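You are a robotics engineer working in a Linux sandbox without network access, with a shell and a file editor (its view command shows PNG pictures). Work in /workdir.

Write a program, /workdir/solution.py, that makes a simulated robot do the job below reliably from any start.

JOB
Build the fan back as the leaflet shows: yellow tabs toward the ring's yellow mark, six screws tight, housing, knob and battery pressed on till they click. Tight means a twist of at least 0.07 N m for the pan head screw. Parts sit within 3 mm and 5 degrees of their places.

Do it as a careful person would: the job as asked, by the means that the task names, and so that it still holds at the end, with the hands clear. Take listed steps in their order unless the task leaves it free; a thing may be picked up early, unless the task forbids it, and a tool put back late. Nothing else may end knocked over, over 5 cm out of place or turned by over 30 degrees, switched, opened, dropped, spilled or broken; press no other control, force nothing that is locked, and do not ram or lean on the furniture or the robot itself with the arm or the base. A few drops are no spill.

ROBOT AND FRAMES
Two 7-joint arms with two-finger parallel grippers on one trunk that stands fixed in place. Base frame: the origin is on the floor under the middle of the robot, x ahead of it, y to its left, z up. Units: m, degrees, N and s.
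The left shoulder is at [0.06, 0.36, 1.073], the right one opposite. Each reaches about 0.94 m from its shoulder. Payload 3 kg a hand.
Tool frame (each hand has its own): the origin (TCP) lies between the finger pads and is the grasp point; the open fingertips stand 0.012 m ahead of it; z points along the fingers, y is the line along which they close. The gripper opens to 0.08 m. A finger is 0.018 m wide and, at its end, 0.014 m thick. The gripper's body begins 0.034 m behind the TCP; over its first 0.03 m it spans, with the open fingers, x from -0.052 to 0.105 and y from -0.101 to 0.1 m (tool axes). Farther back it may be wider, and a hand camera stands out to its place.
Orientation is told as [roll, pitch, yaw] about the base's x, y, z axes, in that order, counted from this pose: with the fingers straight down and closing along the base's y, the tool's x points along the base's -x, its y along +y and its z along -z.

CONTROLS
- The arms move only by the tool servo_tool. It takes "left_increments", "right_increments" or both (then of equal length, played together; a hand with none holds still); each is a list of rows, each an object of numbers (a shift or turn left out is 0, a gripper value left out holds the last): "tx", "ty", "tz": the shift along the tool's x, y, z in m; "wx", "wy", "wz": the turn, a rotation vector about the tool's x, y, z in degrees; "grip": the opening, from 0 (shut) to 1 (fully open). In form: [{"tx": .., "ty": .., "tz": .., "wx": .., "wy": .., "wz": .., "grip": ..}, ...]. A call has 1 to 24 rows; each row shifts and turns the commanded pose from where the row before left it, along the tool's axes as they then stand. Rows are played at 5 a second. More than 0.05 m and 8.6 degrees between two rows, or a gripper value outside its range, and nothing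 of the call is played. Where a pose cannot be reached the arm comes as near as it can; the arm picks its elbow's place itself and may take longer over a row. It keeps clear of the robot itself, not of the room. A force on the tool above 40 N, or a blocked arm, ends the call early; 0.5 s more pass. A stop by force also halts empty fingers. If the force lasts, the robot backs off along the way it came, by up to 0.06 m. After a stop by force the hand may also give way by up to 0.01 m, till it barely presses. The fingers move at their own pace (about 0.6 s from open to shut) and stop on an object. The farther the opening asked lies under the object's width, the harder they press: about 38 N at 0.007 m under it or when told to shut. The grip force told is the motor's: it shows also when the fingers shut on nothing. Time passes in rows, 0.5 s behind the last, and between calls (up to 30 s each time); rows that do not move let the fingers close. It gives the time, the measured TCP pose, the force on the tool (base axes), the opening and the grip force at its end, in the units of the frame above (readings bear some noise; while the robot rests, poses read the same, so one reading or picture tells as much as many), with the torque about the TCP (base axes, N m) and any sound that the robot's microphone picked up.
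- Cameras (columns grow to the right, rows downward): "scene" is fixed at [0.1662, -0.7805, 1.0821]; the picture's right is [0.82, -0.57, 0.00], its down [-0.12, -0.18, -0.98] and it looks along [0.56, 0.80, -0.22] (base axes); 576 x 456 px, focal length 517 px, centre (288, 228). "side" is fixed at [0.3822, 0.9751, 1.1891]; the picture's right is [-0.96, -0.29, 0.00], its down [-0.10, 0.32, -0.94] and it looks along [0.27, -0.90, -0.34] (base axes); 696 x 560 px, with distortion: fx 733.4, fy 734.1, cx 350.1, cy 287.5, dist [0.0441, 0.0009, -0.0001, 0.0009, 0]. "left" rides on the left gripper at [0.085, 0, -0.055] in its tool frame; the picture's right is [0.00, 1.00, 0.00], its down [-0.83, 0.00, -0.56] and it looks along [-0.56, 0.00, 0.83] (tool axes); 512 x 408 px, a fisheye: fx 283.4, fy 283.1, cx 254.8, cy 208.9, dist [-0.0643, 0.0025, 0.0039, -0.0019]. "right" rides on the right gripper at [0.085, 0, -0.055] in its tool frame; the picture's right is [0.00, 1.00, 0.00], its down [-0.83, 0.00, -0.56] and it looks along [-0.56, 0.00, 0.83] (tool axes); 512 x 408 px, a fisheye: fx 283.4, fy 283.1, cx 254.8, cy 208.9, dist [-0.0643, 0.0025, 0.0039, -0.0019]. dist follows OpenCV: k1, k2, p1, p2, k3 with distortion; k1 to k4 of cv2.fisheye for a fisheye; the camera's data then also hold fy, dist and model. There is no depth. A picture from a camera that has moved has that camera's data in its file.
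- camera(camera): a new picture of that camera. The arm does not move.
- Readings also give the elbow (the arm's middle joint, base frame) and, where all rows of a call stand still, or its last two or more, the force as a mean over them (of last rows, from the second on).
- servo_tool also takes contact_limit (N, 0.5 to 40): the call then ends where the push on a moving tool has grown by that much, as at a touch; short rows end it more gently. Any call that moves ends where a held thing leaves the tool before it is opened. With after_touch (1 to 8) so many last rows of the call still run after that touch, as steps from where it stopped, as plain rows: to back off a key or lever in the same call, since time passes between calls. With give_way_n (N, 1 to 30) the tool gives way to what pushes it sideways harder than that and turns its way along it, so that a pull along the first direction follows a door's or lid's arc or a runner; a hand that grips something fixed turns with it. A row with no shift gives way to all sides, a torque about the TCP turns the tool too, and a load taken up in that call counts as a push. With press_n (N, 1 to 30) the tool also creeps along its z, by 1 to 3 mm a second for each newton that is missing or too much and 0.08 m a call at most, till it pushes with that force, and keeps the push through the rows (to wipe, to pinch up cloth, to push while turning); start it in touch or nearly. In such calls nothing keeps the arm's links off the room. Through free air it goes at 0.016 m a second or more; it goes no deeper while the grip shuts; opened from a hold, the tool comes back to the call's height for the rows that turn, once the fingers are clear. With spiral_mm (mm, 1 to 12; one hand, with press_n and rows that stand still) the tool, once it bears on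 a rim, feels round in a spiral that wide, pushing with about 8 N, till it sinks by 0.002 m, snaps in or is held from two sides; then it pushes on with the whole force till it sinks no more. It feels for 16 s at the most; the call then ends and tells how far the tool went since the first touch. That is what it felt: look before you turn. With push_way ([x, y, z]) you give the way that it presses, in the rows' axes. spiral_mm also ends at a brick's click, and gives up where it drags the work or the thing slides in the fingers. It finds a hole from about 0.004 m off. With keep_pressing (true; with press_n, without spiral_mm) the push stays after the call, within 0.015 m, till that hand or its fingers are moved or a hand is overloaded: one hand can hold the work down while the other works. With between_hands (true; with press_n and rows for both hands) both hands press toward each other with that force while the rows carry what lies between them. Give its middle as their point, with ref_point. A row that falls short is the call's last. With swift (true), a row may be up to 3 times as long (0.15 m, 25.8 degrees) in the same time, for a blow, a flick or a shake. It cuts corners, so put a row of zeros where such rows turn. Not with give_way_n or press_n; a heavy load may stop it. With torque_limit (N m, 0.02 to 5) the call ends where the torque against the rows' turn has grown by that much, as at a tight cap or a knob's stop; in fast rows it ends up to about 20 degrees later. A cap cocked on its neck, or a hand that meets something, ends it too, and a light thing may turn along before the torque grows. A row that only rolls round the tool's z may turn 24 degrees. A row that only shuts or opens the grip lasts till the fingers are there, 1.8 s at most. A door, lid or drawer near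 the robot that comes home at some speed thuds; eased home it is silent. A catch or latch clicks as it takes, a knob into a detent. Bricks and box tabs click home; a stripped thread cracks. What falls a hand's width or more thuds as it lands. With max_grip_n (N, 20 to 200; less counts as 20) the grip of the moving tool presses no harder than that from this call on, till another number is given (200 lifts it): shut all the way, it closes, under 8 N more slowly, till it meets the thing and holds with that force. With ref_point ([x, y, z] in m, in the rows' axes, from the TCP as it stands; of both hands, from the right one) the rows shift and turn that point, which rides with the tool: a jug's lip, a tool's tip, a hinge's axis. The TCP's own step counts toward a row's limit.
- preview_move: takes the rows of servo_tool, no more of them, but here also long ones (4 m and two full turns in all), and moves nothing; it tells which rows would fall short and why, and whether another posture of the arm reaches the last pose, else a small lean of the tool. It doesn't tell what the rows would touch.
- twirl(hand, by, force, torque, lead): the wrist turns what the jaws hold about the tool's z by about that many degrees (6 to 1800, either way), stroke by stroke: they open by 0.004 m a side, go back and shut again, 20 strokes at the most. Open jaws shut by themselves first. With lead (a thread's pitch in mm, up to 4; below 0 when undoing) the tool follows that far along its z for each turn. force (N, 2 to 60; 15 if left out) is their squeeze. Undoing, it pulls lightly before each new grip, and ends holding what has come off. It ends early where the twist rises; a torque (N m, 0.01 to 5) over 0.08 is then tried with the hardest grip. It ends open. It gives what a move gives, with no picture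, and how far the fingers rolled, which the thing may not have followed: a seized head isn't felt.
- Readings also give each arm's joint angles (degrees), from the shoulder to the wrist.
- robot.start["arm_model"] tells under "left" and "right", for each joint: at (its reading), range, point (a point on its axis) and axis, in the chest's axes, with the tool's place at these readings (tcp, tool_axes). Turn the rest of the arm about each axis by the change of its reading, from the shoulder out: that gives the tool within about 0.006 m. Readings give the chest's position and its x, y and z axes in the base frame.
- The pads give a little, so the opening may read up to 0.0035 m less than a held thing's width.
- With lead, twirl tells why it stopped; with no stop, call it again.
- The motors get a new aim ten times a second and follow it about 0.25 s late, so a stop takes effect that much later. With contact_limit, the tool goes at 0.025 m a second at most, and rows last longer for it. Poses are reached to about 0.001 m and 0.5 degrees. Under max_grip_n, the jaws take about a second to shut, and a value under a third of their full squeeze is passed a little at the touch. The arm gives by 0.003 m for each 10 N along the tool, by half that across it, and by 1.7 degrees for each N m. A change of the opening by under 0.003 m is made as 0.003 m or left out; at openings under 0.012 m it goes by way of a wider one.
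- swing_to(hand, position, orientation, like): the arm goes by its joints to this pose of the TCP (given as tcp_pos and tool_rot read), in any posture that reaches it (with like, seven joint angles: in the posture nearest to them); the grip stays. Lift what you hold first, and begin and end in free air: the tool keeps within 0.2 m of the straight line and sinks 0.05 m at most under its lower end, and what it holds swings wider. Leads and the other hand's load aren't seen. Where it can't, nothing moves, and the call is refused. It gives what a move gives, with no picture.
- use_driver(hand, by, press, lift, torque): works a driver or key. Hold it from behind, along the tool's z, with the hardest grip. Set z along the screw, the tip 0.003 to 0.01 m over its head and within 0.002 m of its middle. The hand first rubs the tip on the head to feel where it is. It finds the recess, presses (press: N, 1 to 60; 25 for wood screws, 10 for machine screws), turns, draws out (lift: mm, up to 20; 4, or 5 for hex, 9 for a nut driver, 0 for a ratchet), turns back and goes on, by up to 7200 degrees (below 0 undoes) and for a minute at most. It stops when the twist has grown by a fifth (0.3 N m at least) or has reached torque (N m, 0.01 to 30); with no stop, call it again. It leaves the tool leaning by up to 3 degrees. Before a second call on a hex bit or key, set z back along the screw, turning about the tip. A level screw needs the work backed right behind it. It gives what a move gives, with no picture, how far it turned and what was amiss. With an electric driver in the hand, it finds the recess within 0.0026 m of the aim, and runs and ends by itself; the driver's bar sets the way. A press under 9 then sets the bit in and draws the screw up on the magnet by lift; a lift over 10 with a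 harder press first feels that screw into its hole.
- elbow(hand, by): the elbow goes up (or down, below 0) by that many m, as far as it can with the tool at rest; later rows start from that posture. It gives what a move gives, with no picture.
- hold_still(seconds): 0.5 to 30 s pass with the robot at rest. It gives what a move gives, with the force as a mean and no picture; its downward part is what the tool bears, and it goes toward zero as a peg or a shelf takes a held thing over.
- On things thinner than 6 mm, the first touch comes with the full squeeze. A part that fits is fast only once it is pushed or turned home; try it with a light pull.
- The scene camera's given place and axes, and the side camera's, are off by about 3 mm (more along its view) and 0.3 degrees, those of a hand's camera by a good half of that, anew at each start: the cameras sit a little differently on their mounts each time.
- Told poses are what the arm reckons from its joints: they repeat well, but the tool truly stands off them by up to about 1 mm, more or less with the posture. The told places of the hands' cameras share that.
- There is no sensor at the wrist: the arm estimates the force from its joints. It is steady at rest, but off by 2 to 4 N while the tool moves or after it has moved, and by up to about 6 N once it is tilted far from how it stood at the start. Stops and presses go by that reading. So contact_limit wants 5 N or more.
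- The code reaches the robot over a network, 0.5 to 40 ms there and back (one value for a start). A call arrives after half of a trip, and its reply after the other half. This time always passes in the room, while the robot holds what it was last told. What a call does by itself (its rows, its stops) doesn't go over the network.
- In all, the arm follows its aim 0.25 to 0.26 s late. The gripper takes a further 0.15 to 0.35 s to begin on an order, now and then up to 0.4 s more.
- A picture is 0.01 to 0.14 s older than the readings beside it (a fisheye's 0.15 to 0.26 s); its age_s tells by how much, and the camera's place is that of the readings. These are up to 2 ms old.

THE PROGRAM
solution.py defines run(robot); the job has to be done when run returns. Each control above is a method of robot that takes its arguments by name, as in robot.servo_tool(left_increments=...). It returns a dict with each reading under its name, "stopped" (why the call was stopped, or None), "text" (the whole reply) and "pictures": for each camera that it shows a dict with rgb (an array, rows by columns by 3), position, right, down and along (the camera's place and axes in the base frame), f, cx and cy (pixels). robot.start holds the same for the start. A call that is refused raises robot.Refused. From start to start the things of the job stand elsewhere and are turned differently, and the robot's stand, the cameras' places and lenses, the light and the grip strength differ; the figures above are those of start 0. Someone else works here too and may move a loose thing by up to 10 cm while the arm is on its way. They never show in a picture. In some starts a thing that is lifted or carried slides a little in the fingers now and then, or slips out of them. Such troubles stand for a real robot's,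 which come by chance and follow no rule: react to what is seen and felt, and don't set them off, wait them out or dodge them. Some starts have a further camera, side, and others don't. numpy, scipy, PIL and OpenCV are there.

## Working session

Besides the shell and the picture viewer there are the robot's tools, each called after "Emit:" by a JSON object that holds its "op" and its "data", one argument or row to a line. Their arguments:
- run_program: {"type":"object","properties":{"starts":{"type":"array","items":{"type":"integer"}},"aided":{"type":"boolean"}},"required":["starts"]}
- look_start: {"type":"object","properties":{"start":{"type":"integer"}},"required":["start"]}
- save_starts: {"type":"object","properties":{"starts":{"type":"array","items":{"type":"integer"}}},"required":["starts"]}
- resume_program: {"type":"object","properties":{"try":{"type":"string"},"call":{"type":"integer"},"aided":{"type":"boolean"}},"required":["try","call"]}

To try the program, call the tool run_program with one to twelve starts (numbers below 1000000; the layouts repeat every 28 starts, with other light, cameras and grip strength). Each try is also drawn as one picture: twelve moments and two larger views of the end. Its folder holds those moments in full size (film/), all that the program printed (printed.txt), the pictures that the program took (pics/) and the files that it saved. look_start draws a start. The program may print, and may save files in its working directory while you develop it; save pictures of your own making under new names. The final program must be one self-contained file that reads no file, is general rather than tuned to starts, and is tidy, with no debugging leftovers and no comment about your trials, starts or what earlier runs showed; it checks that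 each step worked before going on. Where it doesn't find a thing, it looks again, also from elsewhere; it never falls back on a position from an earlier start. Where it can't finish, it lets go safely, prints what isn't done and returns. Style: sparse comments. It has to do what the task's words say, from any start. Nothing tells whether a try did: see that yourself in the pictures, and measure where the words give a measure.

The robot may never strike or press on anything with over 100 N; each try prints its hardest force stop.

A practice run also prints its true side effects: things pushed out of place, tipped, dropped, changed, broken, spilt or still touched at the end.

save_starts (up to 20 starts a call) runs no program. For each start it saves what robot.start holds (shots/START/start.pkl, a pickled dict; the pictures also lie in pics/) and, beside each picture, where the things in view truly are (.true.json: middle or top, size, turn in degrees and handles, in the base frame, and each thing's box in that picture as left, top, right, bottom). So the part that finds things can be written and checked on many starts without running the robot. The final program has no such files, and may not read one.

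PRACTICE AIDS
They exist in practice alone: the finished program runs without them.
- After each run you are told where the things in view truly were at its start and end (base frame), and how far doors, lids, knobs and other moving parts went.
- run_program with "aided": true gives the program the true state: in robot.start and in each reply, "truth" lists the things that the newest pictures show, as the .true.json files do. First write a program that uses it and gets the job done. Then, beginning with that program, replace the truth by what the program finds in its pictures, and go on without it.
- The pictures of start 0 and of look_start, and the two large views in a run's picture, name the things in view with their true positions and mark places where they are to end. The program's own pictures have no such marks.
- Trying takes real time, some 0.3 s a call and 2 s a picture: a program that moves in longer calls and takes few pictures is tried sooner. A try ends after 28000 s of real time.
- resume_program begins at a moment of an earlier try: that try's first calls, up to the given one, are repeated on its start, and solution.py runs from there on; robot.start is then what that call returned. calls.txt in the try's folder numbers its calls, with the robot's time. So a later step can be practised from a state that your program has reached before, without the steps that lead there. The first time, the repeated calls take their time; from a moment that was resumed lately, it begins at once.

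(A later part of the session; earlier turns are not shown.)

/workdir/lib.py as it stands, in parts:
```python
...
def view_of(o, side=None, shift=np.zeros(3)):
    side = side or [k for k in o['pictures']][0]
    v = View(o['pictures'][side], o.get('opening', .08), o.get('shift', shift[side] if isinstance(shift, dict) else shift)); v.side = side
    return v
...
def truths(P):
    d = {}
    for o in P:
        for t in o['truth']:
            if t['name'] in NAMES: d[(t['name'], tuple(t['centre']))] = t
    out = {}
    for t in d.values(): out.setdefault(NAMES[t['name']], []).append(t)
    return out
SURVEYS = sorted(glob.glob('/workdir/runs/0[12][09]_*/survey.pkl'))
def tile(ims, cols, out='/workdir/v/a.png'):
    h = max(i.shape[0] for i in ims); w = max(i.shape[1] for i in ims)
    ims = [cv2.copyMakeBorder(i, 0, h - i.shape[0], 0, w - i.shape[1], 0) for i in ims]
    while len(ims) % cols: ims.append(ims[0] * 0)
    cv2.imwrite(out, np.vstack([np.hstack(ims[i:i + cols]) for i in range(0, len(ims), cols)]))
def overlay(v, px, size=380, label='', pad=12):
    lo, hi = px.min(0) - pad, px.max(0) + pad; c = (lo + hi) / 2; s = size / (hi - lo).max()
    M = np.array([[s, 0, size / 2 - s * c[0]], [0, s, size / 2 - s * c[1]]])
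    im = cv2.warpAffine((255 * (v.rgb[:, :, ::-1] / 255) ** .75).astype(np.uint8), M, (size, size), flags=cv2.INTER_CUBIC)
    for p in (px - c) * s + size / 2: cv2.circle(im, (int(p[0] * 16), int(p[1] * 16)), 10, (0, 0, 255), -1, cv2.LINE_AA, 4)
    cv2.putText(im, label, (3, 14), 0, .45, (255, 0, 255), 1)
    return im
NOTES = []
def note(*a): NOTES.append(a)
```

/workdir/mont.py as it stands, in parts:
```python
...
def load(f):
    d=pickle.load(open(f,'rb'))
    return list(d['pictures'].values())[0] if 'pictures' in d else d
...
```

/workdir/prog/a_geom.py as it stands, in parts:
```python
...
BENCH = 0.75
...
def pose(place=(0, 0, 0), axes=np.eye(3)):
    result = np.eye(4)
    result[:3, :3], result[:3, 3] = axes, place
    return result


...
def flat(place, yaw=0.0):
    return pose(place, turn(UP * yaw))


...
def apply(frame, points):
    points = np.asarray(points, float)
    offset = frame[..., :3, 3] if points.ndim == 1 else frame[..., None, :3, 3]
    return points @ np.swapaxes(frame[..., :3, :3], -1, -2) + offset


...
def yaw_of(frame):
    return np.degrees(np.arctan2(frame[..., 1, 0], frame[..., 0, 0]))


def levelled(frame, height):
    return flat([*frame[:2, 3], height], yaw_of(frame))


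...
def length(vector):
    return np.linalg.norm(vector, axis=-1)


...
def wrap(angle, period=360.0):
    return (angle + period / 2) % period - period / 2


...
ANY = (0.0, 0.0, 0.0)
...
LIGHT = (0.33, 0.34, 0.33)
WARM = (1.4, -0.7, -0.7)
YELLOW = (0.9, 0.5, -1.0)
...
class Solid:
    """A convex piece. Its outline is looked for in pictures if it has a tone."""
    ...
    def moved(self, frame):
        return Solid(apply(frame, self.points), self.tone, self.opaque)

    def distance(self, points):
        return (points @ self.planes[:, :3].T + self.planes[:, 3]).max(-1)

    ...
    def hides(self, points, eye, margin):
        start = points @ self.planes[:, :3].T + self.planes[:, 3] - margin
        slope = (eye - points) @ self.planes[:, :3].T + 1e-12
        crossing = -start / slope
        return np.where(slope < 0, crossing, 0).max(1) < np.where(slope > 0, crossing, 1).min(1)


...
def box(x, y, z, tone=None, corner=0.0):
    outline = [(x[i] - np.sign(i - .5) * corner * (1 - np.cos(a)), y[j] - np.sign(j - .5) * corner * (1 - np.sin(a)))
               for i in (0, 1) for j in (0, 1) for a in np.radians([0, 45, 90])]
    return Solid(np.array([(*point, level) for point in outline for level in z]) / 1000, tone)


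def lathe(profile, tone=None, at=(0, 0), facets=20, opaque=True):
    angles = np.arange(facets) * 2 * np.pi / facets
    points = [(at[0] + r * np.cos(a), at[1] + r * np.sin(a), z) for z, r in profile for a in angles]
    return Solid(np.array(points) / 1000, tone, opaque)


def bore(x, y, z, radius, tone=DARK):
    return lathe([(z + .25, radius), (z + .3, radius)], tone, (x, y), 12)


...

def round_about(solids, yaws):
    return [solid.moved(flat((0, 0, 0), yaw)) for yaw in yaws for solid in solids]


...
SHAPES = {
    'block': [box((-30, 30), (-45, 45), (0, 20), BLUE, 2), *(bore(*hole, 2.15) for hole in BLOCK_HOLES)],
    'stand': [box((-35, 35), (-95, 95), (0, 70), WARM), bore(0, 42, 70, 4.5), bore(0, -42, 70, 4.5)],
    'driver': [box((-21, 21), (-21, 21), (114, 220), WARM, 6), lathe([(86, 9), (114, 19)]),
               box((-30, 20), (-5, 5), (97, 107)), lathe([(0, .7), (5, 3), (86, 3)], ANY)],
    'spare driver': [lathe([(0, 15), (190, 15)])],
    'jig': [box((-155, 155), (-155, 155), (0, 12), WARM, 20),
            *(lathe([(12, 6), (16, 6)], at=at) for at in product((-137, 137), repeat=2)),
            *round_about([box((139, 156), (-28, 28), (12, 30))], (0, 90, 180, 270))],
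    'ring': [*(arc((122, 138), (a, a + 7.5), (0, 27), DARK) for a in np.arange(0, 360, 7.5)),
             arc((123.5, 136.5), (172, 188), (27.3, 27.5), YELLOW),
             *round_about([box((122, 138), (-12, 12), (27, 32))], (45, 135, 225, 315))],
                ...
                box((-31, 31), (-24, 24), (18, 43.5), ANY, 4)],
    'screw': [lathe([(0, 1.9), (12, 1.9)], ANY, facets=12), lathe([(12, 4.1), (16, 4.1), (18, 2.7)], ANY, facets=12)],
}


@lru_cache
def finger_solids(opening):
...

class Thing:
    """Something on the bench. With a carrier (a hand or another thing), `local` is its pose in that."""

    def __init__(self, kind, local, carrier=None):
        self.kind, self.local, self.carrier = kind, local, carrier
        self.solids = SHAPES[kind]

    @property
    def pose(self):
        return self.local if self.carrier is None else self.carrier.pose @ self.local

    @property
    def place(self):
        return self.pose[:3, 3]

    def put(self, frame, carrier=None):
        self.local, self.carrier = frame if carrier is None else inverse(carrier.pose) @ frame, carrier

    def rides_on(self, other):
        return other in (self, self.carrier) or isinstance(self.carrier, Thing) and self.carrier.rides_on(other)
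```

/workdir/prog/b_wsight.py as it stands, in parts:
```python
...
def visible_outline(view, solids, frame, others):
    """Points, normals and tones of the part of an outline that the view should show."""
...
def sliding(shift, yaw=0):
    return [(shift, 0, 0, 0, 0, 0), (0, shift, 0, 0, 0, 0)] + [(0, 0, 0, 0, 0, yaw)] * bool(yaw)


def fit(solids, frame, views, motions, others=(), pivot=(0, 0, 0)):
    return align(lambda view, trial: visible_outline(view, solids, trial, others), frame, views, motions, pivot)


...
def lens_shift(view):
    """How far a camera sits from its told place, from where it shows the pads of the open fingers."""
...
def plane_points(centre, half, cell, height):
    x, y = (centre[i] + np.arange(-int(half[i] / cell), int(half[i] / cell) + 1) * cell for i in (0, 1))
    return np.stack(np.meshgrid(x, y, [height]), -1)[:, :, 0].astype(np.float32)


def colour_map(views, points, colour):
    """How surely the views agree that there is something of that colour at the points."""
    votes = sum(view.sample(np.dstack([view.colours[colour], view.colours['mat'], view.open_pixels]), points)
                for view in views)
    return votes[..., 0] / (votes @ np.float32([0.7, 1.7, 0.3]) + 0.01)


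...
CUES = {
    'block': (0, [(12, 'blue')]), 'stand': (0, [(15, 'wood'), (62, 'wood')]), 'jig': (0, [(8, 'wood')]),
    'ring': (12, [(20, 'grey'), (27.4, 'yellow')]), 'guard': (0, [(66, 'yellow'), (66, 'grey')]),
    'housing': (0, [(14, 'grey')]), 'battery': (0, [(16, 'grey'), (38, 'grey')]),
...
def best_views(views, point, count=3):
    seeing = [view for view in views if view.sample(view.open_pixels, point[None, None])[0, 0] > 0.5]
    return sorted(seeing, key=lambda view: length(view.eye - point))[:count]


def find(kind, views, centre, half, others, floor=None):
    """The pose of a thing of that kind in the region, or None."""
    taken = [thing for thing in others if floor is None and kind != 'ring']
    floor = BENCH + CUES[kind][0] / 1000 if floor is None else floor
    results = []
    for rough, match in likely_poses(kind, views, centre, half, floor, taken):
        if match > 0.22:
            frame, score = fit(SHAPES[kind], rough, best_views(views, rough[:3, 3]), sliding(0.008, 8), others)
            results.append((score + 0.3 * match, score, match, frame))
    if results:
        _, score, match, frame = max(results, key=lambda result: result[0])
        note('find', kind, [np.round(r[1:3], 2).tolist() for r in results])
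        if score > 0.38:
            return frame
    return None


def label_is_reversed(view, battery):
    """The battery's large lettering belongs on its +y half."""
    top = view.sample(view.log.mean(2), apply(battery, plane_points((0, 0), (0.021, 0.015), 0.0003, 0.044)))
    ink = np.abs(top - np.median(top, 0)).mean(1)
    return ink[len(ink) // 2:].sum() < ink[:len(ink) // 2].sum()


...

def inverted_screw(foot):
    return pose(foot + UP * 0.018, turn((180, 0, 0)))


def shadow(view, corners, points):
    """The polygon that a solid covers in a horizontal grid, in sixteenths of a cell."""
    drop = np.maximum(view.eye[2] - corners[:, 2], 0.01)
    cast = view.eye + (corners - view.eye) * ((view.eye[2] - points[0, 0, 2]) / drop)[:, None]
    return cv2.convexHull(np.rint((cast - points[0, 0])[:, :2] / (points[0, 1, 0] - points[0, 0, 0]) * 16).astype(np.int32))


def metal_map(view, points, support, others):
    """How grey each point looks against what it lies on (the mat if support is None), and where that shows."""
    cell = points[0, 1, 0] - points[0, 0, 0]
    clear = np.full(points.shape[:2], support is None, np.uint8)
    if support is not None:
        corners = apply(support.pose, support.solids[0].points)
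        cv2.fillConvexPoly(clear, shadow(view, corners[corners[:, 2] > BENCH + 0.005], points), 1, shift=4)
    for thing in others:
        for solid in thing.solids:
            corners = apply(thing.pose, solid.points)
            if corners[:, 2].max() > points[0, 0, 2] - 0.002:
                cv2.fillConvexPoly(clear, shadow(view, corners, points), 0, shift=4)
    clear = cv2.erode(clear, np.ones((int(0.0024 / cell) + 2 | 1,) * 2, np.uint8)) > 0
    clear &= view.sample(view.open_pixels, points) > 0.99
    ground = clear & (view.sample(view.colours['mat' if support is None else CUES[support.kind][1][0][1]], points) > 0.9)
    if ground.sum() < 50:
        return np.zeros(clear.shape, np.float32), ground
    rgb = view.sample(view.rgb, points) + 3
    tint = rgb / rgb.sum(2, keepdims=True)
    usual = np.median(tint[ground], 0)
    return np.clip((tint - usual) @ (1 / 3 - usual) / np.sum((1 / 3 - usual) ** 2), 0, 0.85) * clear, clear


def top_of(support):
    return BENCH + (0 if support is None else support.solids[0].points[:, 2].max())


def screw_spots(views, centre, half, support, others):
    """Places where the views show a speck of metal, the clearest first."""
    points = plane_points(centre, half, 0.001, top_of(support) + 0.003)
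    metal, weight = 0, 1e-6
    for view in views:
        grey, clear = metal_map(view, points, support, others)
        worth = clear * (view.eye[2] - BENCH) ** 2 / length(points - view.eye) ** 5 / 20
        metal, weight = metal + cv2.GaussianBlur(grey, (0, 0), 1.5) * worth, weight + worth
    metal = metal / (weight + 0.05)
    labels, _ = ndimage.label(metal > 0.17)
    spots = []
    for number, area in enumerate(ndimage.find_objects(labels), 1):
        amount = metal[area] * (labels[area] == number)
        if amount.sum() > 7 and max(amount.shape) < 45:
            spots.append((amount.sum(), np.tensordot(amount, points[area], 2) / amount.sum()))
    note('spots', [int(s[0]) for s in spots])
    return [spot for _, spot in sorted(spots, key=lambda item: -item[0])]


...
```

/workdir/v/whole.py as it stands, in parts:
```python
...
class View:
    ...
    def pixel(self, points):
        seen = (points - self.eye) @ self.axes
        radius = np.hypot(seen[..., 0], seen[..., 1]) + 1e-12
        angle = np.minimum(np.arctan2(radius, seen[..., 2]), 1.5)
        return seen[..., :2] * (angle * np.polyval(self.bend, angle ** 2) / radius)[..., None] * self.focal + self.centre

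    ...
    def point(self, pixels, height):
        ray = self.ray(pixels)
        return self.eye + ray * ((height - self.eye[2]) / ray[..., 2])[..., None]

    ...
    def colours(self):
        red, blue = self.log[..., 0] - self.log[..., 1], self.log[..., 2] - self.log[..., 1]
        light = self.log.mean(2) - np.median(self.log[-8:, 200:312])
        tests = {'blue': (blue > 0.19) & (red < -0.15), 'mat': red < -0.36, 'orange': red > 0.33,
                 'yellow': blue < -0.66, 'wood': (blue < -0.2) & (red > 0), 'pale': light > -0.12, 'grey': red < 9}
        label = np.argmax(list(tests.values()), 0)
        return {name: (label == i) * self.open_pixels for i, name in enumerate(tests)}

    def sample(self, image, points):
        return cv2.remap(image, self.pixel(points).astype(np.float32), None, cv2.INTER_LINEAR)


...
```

View /workdir/v/a.png

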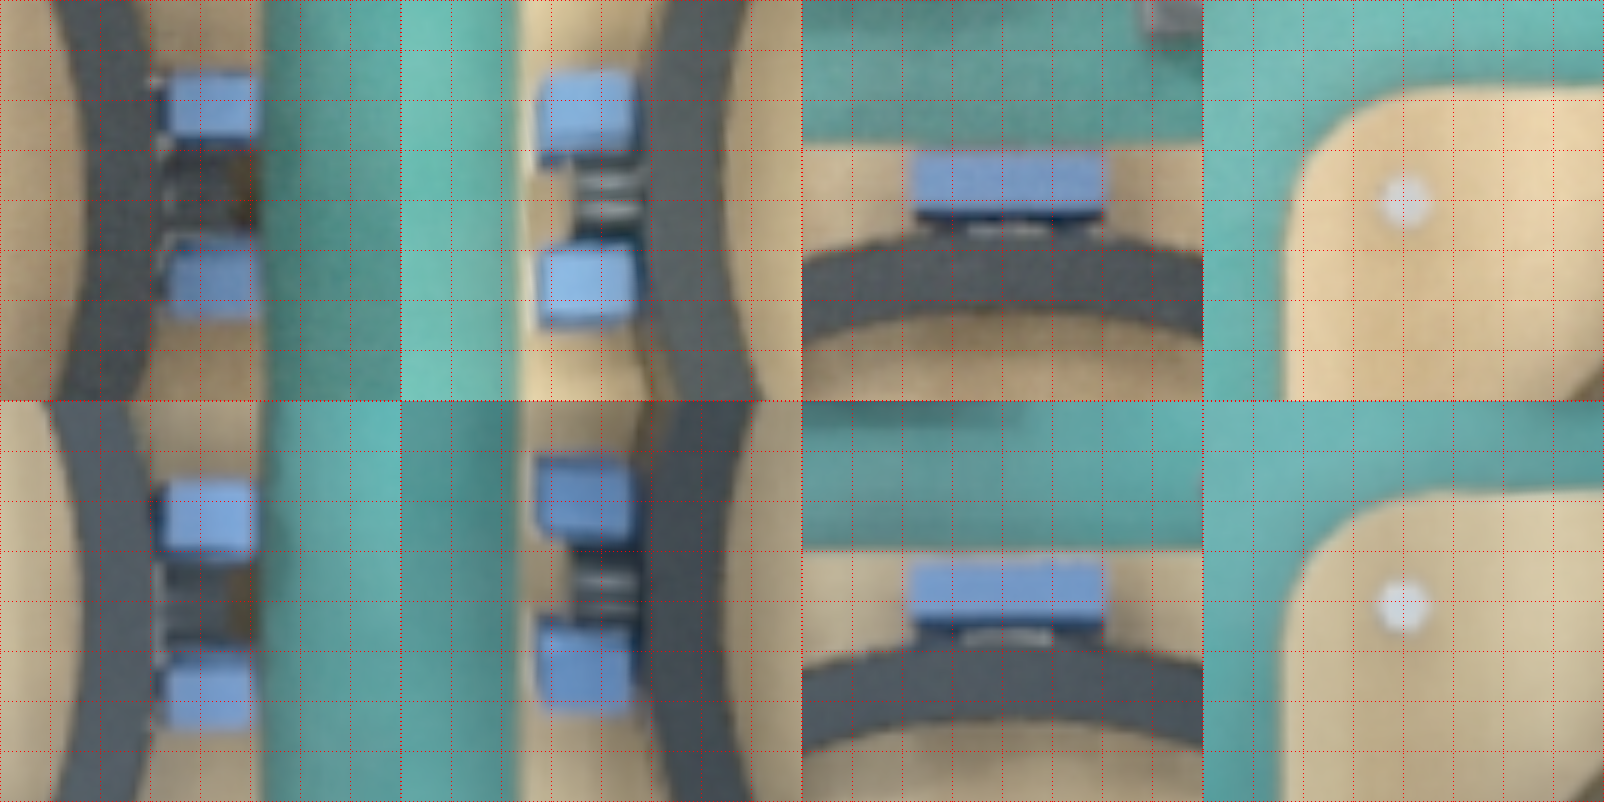

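```bash
cd /workdir
python - <<'E'
s=open('prog/a_geom.py').read()
a=s.index("    'driver': [box"); b=s.index("    'ring': [")
s=s[:a]+'''    'driver': [box((-21, 21), (-21, 21), (114, 220), WARM, 6), lathe([(86, 9), (114, 19)]),
               box((-30, 30), (-5, 5), (97, 107)), lathe([(0, .7), (5, 3), (86, 3)], ANY)],
    'spare driver': [lathe([(0, 3), (95, 3)]), lathe([(95, 15), (190, 15)])],
    'leaflet': [wedge(0, LIGHT), wedge(15)],
    'jig': [box((-158.5, 158.5), (-158.5, 158.5), (0, 12), corner=27),
            *round_about([box((139, 157), (-26, 26), (12, 30)), lathe([(12, 6), (16, 6)], at=(135, 135))],
                         (0, 90, 180, 270))],
'''+s[b:]
s=s.replace('''def round_about(''','''def wedge(extra, tone=None):
    side = [(-96 - extra, 0), (96, 0), (96, 265 + extra), (90 - extra, 265 + extra)]
    return Solid(np.array([(x, y, z) for x, z in side for y in (-210 - extra, 210 + extra)]) / 1000, tone, not extra)


def round_about(''')
open('prog/a_geom.py','w').write(s)
s=open('prog/b_wsight.py').read()
s=s.replace("""    'block': (0, [(12, 'blue')]), 'stand': (0, [(15, 'wood'), (62, 'wood')]), 'jig': (0, [(8, 'wood')]),
""","""    'block': (0, [(12, 'blue')]), 'driver': (6, [(125, 'orange'), (208, 'orange')]),
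    'leaflet': (0, [(3, 'pale'), (100, 'pale')]),
""")
open('prog/b_wsight.py','w').write(s)
E
cat > t3.py <<'E'
from lib import *
ims=[]
for f in SURVEYS:
    P=pickle.load(open(f,'rb')); T=truths(P)
    sh={h:lens_shift(view_of(P[0],h))[0] for h in ('left','right')}
    V=[view_of(P[0],h,sh) for h in sh]+[view_of(o,None,sh) for o in P[1:]]
    C=np.array(T['ring'][0]['centre']); things=[]; out=[]
    def go(kind,centre,half,ref,yaw=None,show=False):
        NOTES.clear(); t=time.time()
        fr=find(kind,V,centre,half,things)
        if fr is None: print('   ',kind,'NOT FOUND',NOTES); return
        if show:
            v=best_views(V,fr[:3,3])[0]
            ims.append(overlay(v,v.pixel(visible_outline(v,SHAPES[kind],fr,things)[0]),220,kind))
            print('   %8s'%kind,((fr[:2,3]-ref[:2])*1000).round(1),round(float(wrap(yaw_of(fr)-(yaw or 0))),1),NOTES[-1][2],'%.1fs'%(time.time()-t))
        things.append(Thing(kind,fr))
        return fr
    print(f[-20:],C)
    r=go('ring',(.62,.08),(.42,.42),C,-90); things.append(Thing('jig',levelled(r,BENCH)))
    d=go('driver',C[:2]+(0,-.3),(.33,.33),C+(.125,-.333,0),0,True); dr=things[-1]
    res=[]
    for k in range(4):
        st=flat([*d[:2,3],BENCH],yaw_of(d)+90*k)@pose((0,-.042,0)); sp=Thing('spare driver',st@pose((0,-.042,.006)))
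        res.append(fit(SHAPES['stand'],st,best_views(V,st[:3,3],4),sliding(.01,14),things+[sp],(0,.042,0)))
    st,sc=max(res,key=lambda r:r[1]); print('    stand',((st[:2,3]-C[:2]-(.125,-.375))*1000).round(1),yaw_of(st).round(1),[round(r[1],2) for r in res])
    things+=[Thing('stand',st),Thing('spare driver',st@pose((0,-.042,.006)))]
    L=[t for o in P for t in o['truth'] if t['name'].startswith('leaf')] or [{'centre':[0,0,0],'yaw':-90}]
    go('leaflet',C[:2]+(.3,0),(.25,.5),np.array(L[0]['centre']),L[0]['yaw']+90,True)
    go('block',C[:2]+(0,-.3),(.33,.33),C+(-.03,-.235,0))
    for k,c,h in [('guard',(0,.35),(.3,.3)),('housing',(0,-.3),(.33,.33)),('battery',(0,-.3),(.33,.33)),('handle',(0,-.3),(.33,.33)),('knob',(0,-.3),(.33,.33))]:
        go(k,C[:2]+c,h,np.array(T[k][0]['centre']),T[k][0]['yaw'],k=='housing')
    NOTES.clear(); t=time.time(); sp=screw_spots(V,C[:2]+(0,-.25),(.33,.38),None,things); S=np.array([s['centre'] for s in T['screw']])
    print('    ',len(S),NOTES,[int(length(S[:,:2]-p[:2]).min()*1000) for p in sp],'%.1fs'%(time.time()-t))
tile(ims,9)
E
python t3.py
```

```text
9_start32/survey.pkl [0.805 0.1   0.778]
     driver [-0.6  0.9] 176.3 [[0.53, 0.44], [0.54, 0.44], [0.54, 0.44]] 0.9s
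    stand [-0.3  0.3] -0.1 [np.float64(0.35), np.float64(0.2), np.float64(0.8), np.float64(0.2)]
    leaflet NOT FOUND [('find', 'leaflet', [[0.37, 0.34], [0.19, 0.32], [0.19, 0.32]])]
    housing [ 0.1 -0.8] 0.3 [[0.43, 0.58], [0.7, 0.58], [0.32, 0.51]] 1.2s
     6 [('spots', [114, 109, 35, 30, 53, 112, 83, 19, 15, 138, 110, 158, 26, 18])] [2, 4, 1, 1, 2, 3, 138, 186, 95, 49, 115, 47, 176, 215] 3.1s
9_start36/survey.pkl [0.455 0.05  0.778]
    driver NOT FOUND [('find', 'driver', [[0.36, 0.32], [0.35, 0.32], [0.36, 0.32]])]Traceback (most recent call last):
  File "/workdir/t3.py", line 23, in <module>
    st=flat([*d[:2,3],BENCH],yaw_of(d)+90*k)@pose((0,-.042,0)); sp=Thing('spare driver',st@pose((0,-.042,.006)))
              ~^^^^^^
TypeError: 'NoneType' object is not subscriptable
```

```bash
cd /workdir && sed -i 's/if score > 0.38:/if score > 0.3:/' prog/b_wsight.py && python - <<'E'
s=open('t3.py').read()
s=s.replace("""            v=best_views(V,fr[:3,3])[0]
            ims.append(""","""            for v in best_views(V,fr[:3,3])[:3]*(kind!='housing'): ims.append(""").replace("tile(ims,9)","tile(ims,12)").replace(",220,",",160,").replace("round(r[1],2)","round(float(r[1]),2)")
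open('t3.py','w').write(s)
E
python t3.py
```

```text
9_start32/survey.pkl [0.805 0.1   0.778]
     driver [-0.6  0.9] 176.3 [[0.53, 0.44], [0.54, 0.44], [0.54, 0.44]] 0.9s
    stand [-0.3  0.3] -0.1 [0.35, 0.2, 0.8, 0.2]
    leaflet [1148.8  201. ] -3.4 [[0.37, 0.34], [0.19, 0.32], [0.19, 0.32]] 1.2s
    housing [ 0.1 -0.8] 0.3 [[0.43, 0.58], [0.7, 0.58], [0.32, 0.51]] 1.4s
     6 [('spots', [114, 109, 35, 30, 51, 112, 81, 17, 15, 137, 110, 157, 24, 18])] [2, 4, 1, 1, 2, 3, 138, 186, 95, 49, 115, 176, 47, 215] 2.3s
9_start36/survey.pkl [0.455 0.05  0.778]
     driver [ 4.6 -2.4] 29.2 [[0.36, 0.32], [0.35, 0.32], [0.36, 0.32]] 0.9s
    stand [11.3  0.3] 9.3 [0.37, 0.17, 0.19, 0.22]
    leaflet [ 0.3 -0.6] -0.4 [[0.56, 0.28], [0.13, 0.26], [0.58, 0.25]] 1.1s
    housing [ 0.4 -1.9] 0.3 [[0.69, 0.63], [0.41, 0.63], [0.38, 0.57]] 1.2s
     6 [('spots', [61, 16, 103, 21, 53, 90, 82, 29, 87, 21, 54, 86, 89, 14, 9])] [4, 0, 3, 1, 2, 5, 257, 91, 182, 115, 38, 221, 257, 86, 244] 2.2s
0_start37/survey.pkl [0.705 0.    0.778]
     driver [-0.5  2.2] 85.9 [[0.54, 0.39], [0.54, 0.39], [0.54, 0.39]] 1.0s
    stand [0.5 1.8] 0.2 [0.2, 0.38, 0.15, 0.8]
    leaflet [ 0.7 11. ] 0.4 [[0.22, 0.32], [0.52, 0.32], [0.21, 0.31]] 1.0s
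    housing [0.7 0.3] -0.5 [[0.46, 0.6], [0.7, 0.6], [0.35, 0.5]] 1.5s
     6 [('spots', [32, 22, 9, 20, 26, 26, 85, 89, 76, 62, 73, 73])] [1, 1, 3, 2, 2, 0, 316, 58, 188, 292, 246, 301] 2.9s
0_start43/survey.pkl [0.605 0.2   0.778]
     driver [-1.1  1.2] 176.0 [[0.53, 0.34], [0.53, 0.34], [0.53, 0.34]] 0.9s
    stand [ 0.5 -0.3] 0.0 [0.37, 0.19, 0.81, 0.18]
    leaflet [0.9 0.7] -0.1 [[0.62, 0.31], [0.21, 0.28], [0.43, 0.27]] 1.4s
    housing [ 0.8 -0.9] -0.3 [[0.42, 0.69], [0.69, 0.69], [0.41, 0.55]] 1.1s
     6 [('spots', [21, 90, 9, 102, 93, 85, 39, 12, 16, 83, 38, 71, 17])] [2, 1, 1, 1, 1, 1, 127, 214, 111, 345, 158, 129, 60] 2.8s
0_start44/survey.pkl [0.705 0.1   0.778]
     driver [-0.3  1. ] 176.3 [[0.54, 0.5], [0.54, 0.5], [0.54, 0.5]] 0.8s
    stand [ 0.9 -0.4] 0.1 [0.38, 0.17, 0.79, 0.21]
    leaflet [16.  -6.2] -4.6 [[0.35, 0.4], [0.23, 0.36], [0.28, 0.35]] 1.0s
    housing [ 0.6 -0.9] -0.3 [[0.66, 0.64], [0.47, 0.64], [0.41, 0.56]] 1.3s
     6 [('spots', [41, 15, 9, 100, 118, 8, 90, 140, 104, 10, 125, 10, 8])] [1, 2, 3, 0, 4, 4, 206, 165, 88, 49, 131, 185, 122] 2.4s
0_start49/survey.pkl [0.605 0.1   0.778]
     driver [-0.2  0.5] 90.1 [[0.52, 0.38], [0.52, 0.38], [0.52, 0.38]] 1.0s
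    stand [1.3 0.3] 0.1 [0.22, 0.38, 0.15, 0.77]
    leaflet [1.5 2.1] -0.1 [[0.21, 0.37], [0.57, 0.36], [0.26, 0.34]] 1.0s
    housing [ 0.9 -1.9] 179.7 [[0.32, 0.57], [0.37, 0.57], [0.44, 0.54]] 1.0s
     6 [('spots', [16, 10, 77, 7, 9, 101, 10, 118, 101, 41, 95, 112, 127, 14, 38])] [0, 1, 2, 3, 1, 3, 138, 63, 264, 154, 171, 28, 153, 110, 80] 2.4s
0_start55/survey.pkl [0.755 0.05  0.778]
     driver [0.3 2.8] 178.8 [[0.56, 0.48], [0.57, 0.48], [0.57, 0.48]] 0.7s
    stand [1.8 1.7] 0.2 [0.38, 0.16, 0.81, 0.2]
    leaflet [0.1 0.9] 0.1 [[0.5, 0.33], [0.17, 0.32], [0.16, 0.31]] 1.4s
    housing [1.8 0.4] -0.1 [[0.7, 0.56], [0.46, 0.56], [0.37, 0.56]] 1.7s
     6 [('spots', [30, 7, 9, 8, 12, 91, 97, 88, 19, 78, 105, 82, 16, 15])] [1, 1, 4, 4, 1, 3, 281, 36, 90, 200, 133, 143, 108, 153] 2.1s
```

View /workdir/v/a.png

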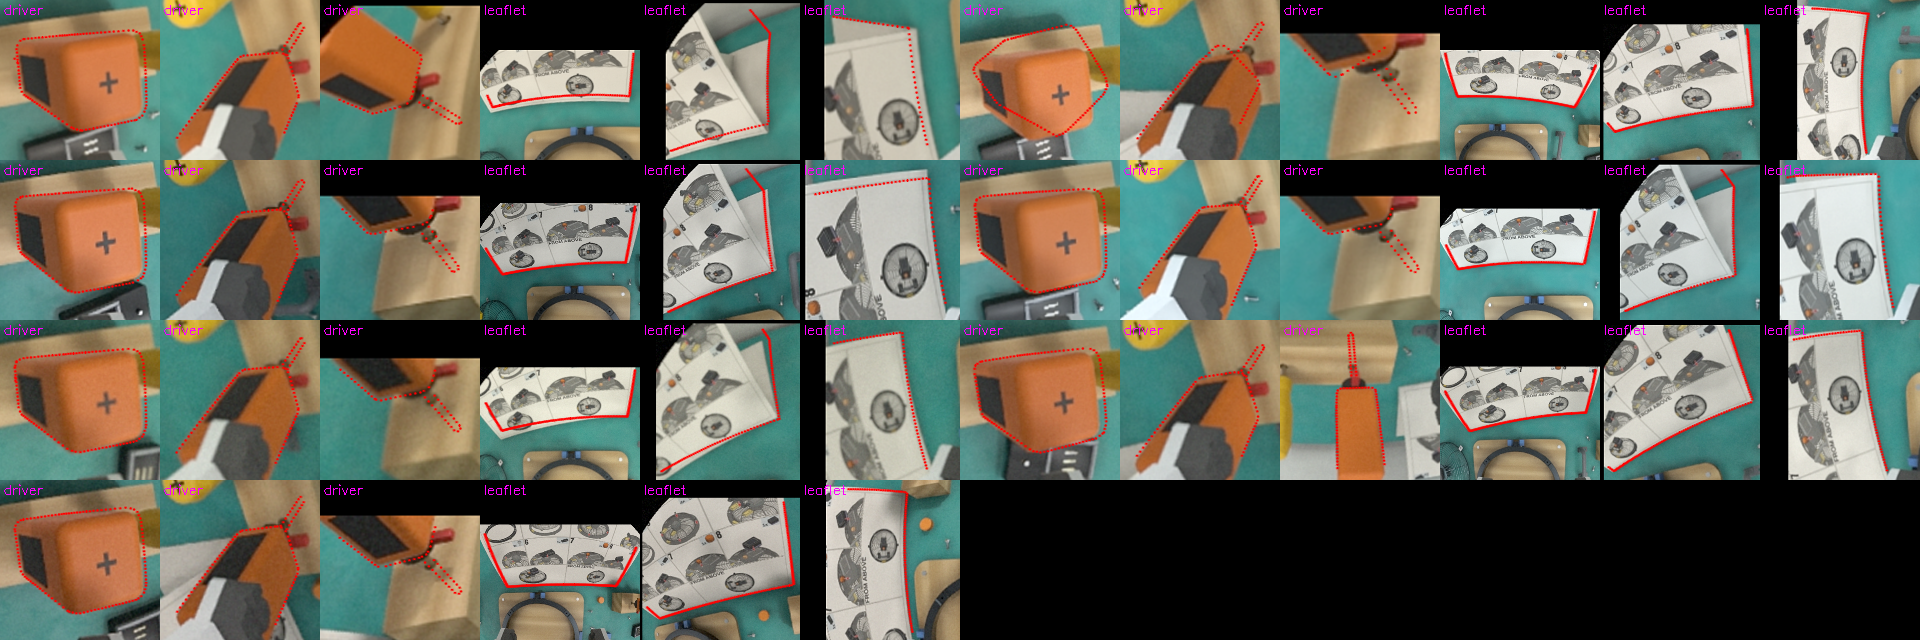

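```bash
cd /workdir && python - <<'E'
s=open('prog/a_geom.py').read()
a=s.index("    'stand': [box"); b=s.index("    'leaflet': [")
s=s[:a]+'''    'stand': [box((-35, 35), (-95, 95), (0, 70), WARM), bore(0, 42, 70, 4.5), lathe([(70, 3), (100, 3)], at=(0, -42)),
              lathe([(100, 11), (165, 15), (188, 14), (196, 8)], YELLOW, (0, -42))],
    'driver': [Solid(np.vstack([box((-21, 21), (-21, 21), (116, 215), corner=7).points,
                                box((-17, 17), (-17, 17), (114, 220), corner=4).points]), WARM),
               lathe([(86, 9), (114, 19)]), box((-30, 30), (-5, 5), (97, 107)), lathe([(0, .7), (5, 3), (86, 3)], ANY)],
'''+s[b:]
s=s.replace('''facets=12)],
}
''','''facets=12)],
}
DRIVER_SEAT = pose((0, 0.042, 0.006))
SHAPES['full stand'] = SHAPES['stand'] + [solid.moved(DRIVER_SEAT) for solid in SHAPES['driver']]
''')
s=s.replace('''class Thing:''','''def radius_of(solids):
    return max(length(solid.points[:, :2]).max() for solid in solids)


class Thing:''')
open('prog/a_geom.py','w').write(s)

s=open('prog/b_wsight.py').read()
a=s.index("def colour_map"); b=s.index("def label_is_reversed")
s=s[:a]+'''def shadow(view, corners, points):
    """The polygon that a solid covers in a horizontal grid, in sixteenths of a cell."""
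    drop = np.maximum(view.eye[2] - corners[:, 2], 0.01)
    cast = view.eye + (corners - view.eye) * ((view.eye[2] - points[0, 0, 2]) / drop)[:, None]
    cell = points[0, 1, 0] - points[0, 0, 0]
    return cv2.convexHull(np.rint((cast - points[0, 0])[:, :2] / cell * 16).astype(np.int32))


def unhidden(view, points, others):
    """1 at the points of a horizontal grid that none of the others hides."""
    clear = np.ones(points.shape[:2], np.uint8)
    for thing in others:
        frame = thing.pose
        for solid in thing.solids:
            corners = apply(frame, solid.points)
            if corners[:, 2].max() > points[0, 0, 2] - 0.002:
                corners[:, 2] = np.maximum(corners[:, 2], points[0, 0, 2] - 0.003)
                cv2.fillConvexPoly(clear, shadow(view, corners, points), 0, shift=4)
    return clear


def colour_map(views, points, colour, others):
    """How surely the views agree that there is something of that colour at the points."""
    votes = sum(view.sample(np.dstack([view.colours[colour], view.colours['mat'], view.open_pixels]), points)
                * unhidden(view, points, others)[..., None] for view in views)
    return votes[..., 0] / (votes @ np.float32([0.7, 1.7 * (colour != 'mat'), 0.3]) + 0.1)


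# The colours of each kind's cross-sections, by their height in mm.
CUES = {
    'block': [(12, 'blue')], 'full stand': [(62, 'wood'), (135, 'orange'), (160, 'yellow'), (212, 'orange')],
    'leaflet': [(3, 'pale'), (100, 'pale')], 'ring': [(20, 'grey'), (27.4, 'yellow')],
    'guard': [(66, 'yellow'), (66, 'grey')], 'housing': [(14, 'grey')], 'battery': [(16, 'grey'), (38, 'grey')],
    'handle': [(1.5, 'grey'), (39, 'grey')], 'knob': [(10, 'orange')],
}


def likely_poses(kind, views, centre, half, floor, others, count=4):
    """The best matches of a kind's cross-sections with the colours seen."""
    cell, yaws = 0.003, np.arange(0, 360, 10 if kind != 'knob' else 360)
    radius = radius_of(SHAPES[kind]) + 0.012
    scores = 0
    for height, colour in CUES[kind]:
        points = plane_points(centre, half, cell, floor + height / 1000)
        seen = colour_map(views, points, colour, others)
        patch = plane_points((0, 0), (radius, radius), cell, height / 1000)
        inside = np.any([solid.distance(patch) < 0 for solid in SHAPES[kind]
                         if solid.tone and (solid.tone == YELLOW) == (colour == 'yellow')], 0)
        border = ndimage.binary_dilation(inside, iterations=3) & ~inside
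        pattern = (inside / inside.sum() - border / border.sum()).astype(np.float32)
        middle = (len(pattern) // 2,) * 2
        scores += np.array([cv2.filter2D(seen, -1, cv2.warpAffine(
            pattern, cv2.getRotationMatrix2D(middle, -float(yaw), 1), pattern.shape)) for yaw in yaws])
    scores /= len(CUES[kind])
    for _ in range(count):
        k, row, column = np.unravel_index(scores.argmax(), scores.shape)
        yield flat([*points[row, column, :2], floor], yaws[k]), scores[k, row, column]
        scores[np.abs(wrap(yaws - yaws[k])) < 45, max(row - 6, 0):row + 7, max(column - 6, 0):column + 7] = -1


def best_views(views, point, count=4):
    seeing = [view for view in views if view.sample(view.open_pixels, point[None, None])[0, 0] > 0.5]
    return sorted(seeing, key=lambda view: length(view.eye - point))[:count]


def find(kind, views, centre, half, floor, others):
    """The pose of a thing of that kind in the region, or None."""
    solids, results = SHAPES[kind], []
    for frame, match in likely_poses(kind, views, centre, half, floor, others):
        if match > 0.2:
            for shift in (max(0.01, radius_of(solids) / 10), 0.006):
                frame, score = fit(solids, frame, best_views(views, frame[:3, 3]), sliding(shift, 7), others)
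            results.append((score + 0.3 * match, score, match, frame))
    if results:
        _, score, match, frame = max(results, key=lambda result: result[0])
        note('find', kind, [np.round(r[1:3], 2).tolist() for r in results])
        if score > 0.42:
            return frame
    return None


'''+s[b:]
a=s.index("def shadow(view, corners, points):",s.index('def inverted_screw')); b=s.index("def top_of")
s=s[:a]+'''def metal_map(view, points, support, others):
    """How grey each point looks against what it lies on (the mat if support is None), and where that shows."""
    cell = points[0, 1, 0] - points[0, 0, 0]
    clear = unhidden(view, points, others)
    if support is not None:
        corners = apply(support.pose, support.solids[0].points)
        top = shadow(view, corners[corners[:, 2] > BENCH + 0.005], points)
        clear &= cv2.fillConvexPoly(np.zeros_like(clear), top, 1, shift=4)
    clear = cv2.erode(clear, np.ones((int(0.0024 / cell) + 2 | 1,) * 2, np.uint8)) > 0
    clear &= view.sample(view.open_pixels, points) > 0.99
    colour = 'mat' if support is None else 'blue' if support.kind == 'block' else 'wood'
    ground = clear & (view.sample(view.colours[colour], points) > 0.9)
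    if ground.sum() < 50:
        return np.zeros(clear.shape, np.float32), ground
    rgb = view.sample(view.rgb, points) + 3
    tint = rgb / rgb.sum(2, keepdims=True)
    usual = np.median(tint[ground], 0)
    return np.clip((tint - usual) @ (1 / 3 - usual) / np.sum((1 / 3 - usual) ** 2), 0, 0.85) * clear, clear


'''+s[b:]
s=s.replace("    labels, _ = ndimage.label(metal > 0.17)\n","    note('metal', metal)\n    labels, _ = ndimage.label(metal > 0.17)\n")
open('prog/b_wsight.py','w').write(s)
E
cat > t3.py <<'E'
from lib import *
ims=[]
for f in SURVEYS:
    P=pickle.load(open(f,'rb')); T=truths(P)
    sh={h:lens_shift(view_of(P[0],h))[0] for h in ('left','right')}
    V=[view_of(P[0],h,sh) for h in sh]+[view_of(o,None,sh) for o in P[1:]]
    C=np.array(T['ring'][0]['centre']); things=[]; out=[]
    def go(kind,centre,half,ref,yaw=None,floor=BENCH):
        NOTES.clear(); t=time.time()
        fr=find(kind,V,centre,half,floor,things)
        if fr is None: print('   ',kind,'NOT FOUND',NOTES); return
        out.append('%s %.1f/%.1f %.2f'%(kind[:4],length(fr[:2,3]-ref[:2])*1000,wrap(yaw_of(fr)-(yaw or 0),180 if kind in('block','battery') else 360),max(NOTES[-1][2])[0]))
        things.append(Thing(kind,fr))
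        return fr
    t=time.time()
    r=go('ring',(.62,.08),(.42,.42),C,-90,.762); things.append(Thing('jig',levelled(r,BENCH)))
    go('full stand',C[:2]+(0,-.3),(.33,.33),C+(.125,-.375,0),0)
    L=[t for o in P for t in o['truth'] if t['name'].startswith('leaf')] or [{'centre':[0,0,0],'yaw':-90}]
    go('leaflet',C[:2]+(.3,0),(.25,.5),np.array(L[0]['centre']),L[0]['yaw']+90)
    go('block',C[:2]+(0,-.3),(.33,.33),C+(-.03,-.235,0))
    for k,c,h in [('guard',(0,.35),(.3,.3)),('housing',(0,-.3),(.33,.33)),('battery',(0,-.3),(.33,.33)),('handle',(0,-.3),(.33,.33)),('knob',(0,-.3),(.33,.33))]:
        go(k,C[:2]+c,h,np.array(T[k][0]['centre']),T[k][0]['yaw'])
    NOTES.clear(); sp=screw_spots(V,C[:2]+(0,-.25),(.33,.38),None,things); S=np.array([s['centre'] for s in T['screw']])
    print(f[-13:-11],' | '.join(out))
    print('    ',len(S),sorted(NOTES[-1][1])[::-1],[int(length(S[:,:2]-p[:2]).min()*1000) for p in sp],'%.1fs'%(time.time()-t))
    ims.append(np.clip(NOTES[0][1]*400,0,255).astype(np.uint8))
tile(ims[:3]+ims[-3:],3)
E
python t3.py
```

```text
    leaflet NOT FOUND [('find', 'leaflet', [[0.21, 0.29], [0.13, 0.28], [0.17, 0.28], [0.41, 0.27]])]
32 ring 0.8/-0.3 0.69 | full 1.2/0.1 0.72 | bloc 0.4/-0.1 0.71 | guar 0.5/0.4 0.70 | hous 0.7/0.3 0.69 | batt 0.1/-0.5 0.72 | hand 0.7/-0.4 0.74 | knob 0.6/7.0 0.84
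     6 [157, 138, 114, 112, 110, 109, 83, 63, 47, 33, 23, 18, 18, 10, 7] [2, 4, 1, 1, 2, 3, 138, 184, 95, 49, 115, 176, 47, 47, 215] 34.9s
36 ring 1.7/0.2 0.69 | full 0.8/0.2 0.70 | leaf 638.3/11.4 0.56 | bloc 1.8/-0.0 0.72 | guar 1.5/-0.6 0.65 | hous 1.9/-0.0 0.69 | batt 2.1/-0.2 0.78 | hand 1.2/0.2 0.70 | knob 2.2/-30.7 0.86
     6 [104, 91, 91, 88, 87, 85, 57, 18, 15, 13, 10, 9, 7, 7] [4, 3, 0, 1, 2, 5, 181, 231, 86, 160, 178, 164, 123, 59] 33.4s
37 ring 1.6/0.0 0.65 | full 2.4/0.2 0.69 | leaf 2.1/0.4 0.59 | bloc 1.4/-0.1 0.72 | guar 0.8/0.1 0.70 | hous 0.8/-0.4 0.68 | batt 0.6/-0.3 0.73 | hand 1.5/0.6 0.69 | knob 0.2/-90.1 0.85
     6 [89, 84, 75, 73, 73, 62, 31, 25, 24, 24, 20, 20, 9] [1, 1, 3, 2, 2, 0, 316, 93, 58, 188, 293, 246, 301] 25.5s
43 ring 0.4/0.1 0.65 | full 1.3/0.1 0.67 | leaf 1.5/-0.1 0.58 | bloc 0.7/-0.0 0.69 | guar 0.8/0.4 0.68 | hous 1.1/-0.4 0.68 | batt 0.8/-0.3 0.74 | hand 1.0/0.2 0.67 | knob 0.8/-90.8 0.82
     6 [102, 93, 90, 85, 83, 71, 57, 25, 22, 17, 17, 16, 12, 9, 9] [2, 1, 1, 1, 1, 1, 126, 37, 111, 344, 158, 219, 128, 60, 200] 35.7s
44 ring 3.3/-0.3 0.60 | full 0.8/0.2 0.69 | leaf 2.0/0.2 0.54 | bloc 1.4/0.0 0.68 | guar 2.4/-0.1 0.67 | hous 1.1/-0.3 0.65 | batt 1.3/-0.4 0.71 | hand 1.4/0.5 0.70 | knob 0.7/88.6 0.77
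     6 [139, 125, 118, 104, 101, 90, 40, 18, 9] [1, 2, 3, 0, 4, 4, 28, 124, 131] 32.1s
49 ring 0.7/0.2 0.65 | full 0.7/0.2 0.68 | leaf 2.6/-0.0 0.62 | bloc 1.7/0.0 0.67 | guar 1.3/-0.3 0.73 | hous 1.3/0.3 0.66 | batt 1.4/-0.1 0.74 | hand 1.6/0.3 0.66 | knob 1.7/31.2 0.87
     6 [121, 118, 112, 101, 101, 95, 76, 41, 16, 11, 10, 10, 9, 8, 8, 8, 7] [0, 1, 2, 3, 1, 3, 138, 63, 154, 200, 153, 172, 82, 28, 134, 199, 80] 29.1s
55 ring 0.6/0.4 0.65 | full 2.8/0.3 0.67 | leaf 0.9/0.1 0.54 | bloc 1.5/0.6 0.71 | guar 1.8/-0.3 0.69 | hous 1.6/-0.2 0.69 | batt 1.4/-0.2 0.77 | hand 2.0/0.4 0.69 | knob 1.8/-117.5 0.87
     6 [105, 97, 92, 88, 82, 78, 31, 30, 20, 11, 11, 10, 9, 8, 7] [1, 1, 4, 4, 1, 3, 163, 281, 36, 133, 200, 118, 143, 245, 118] 30.4s
```

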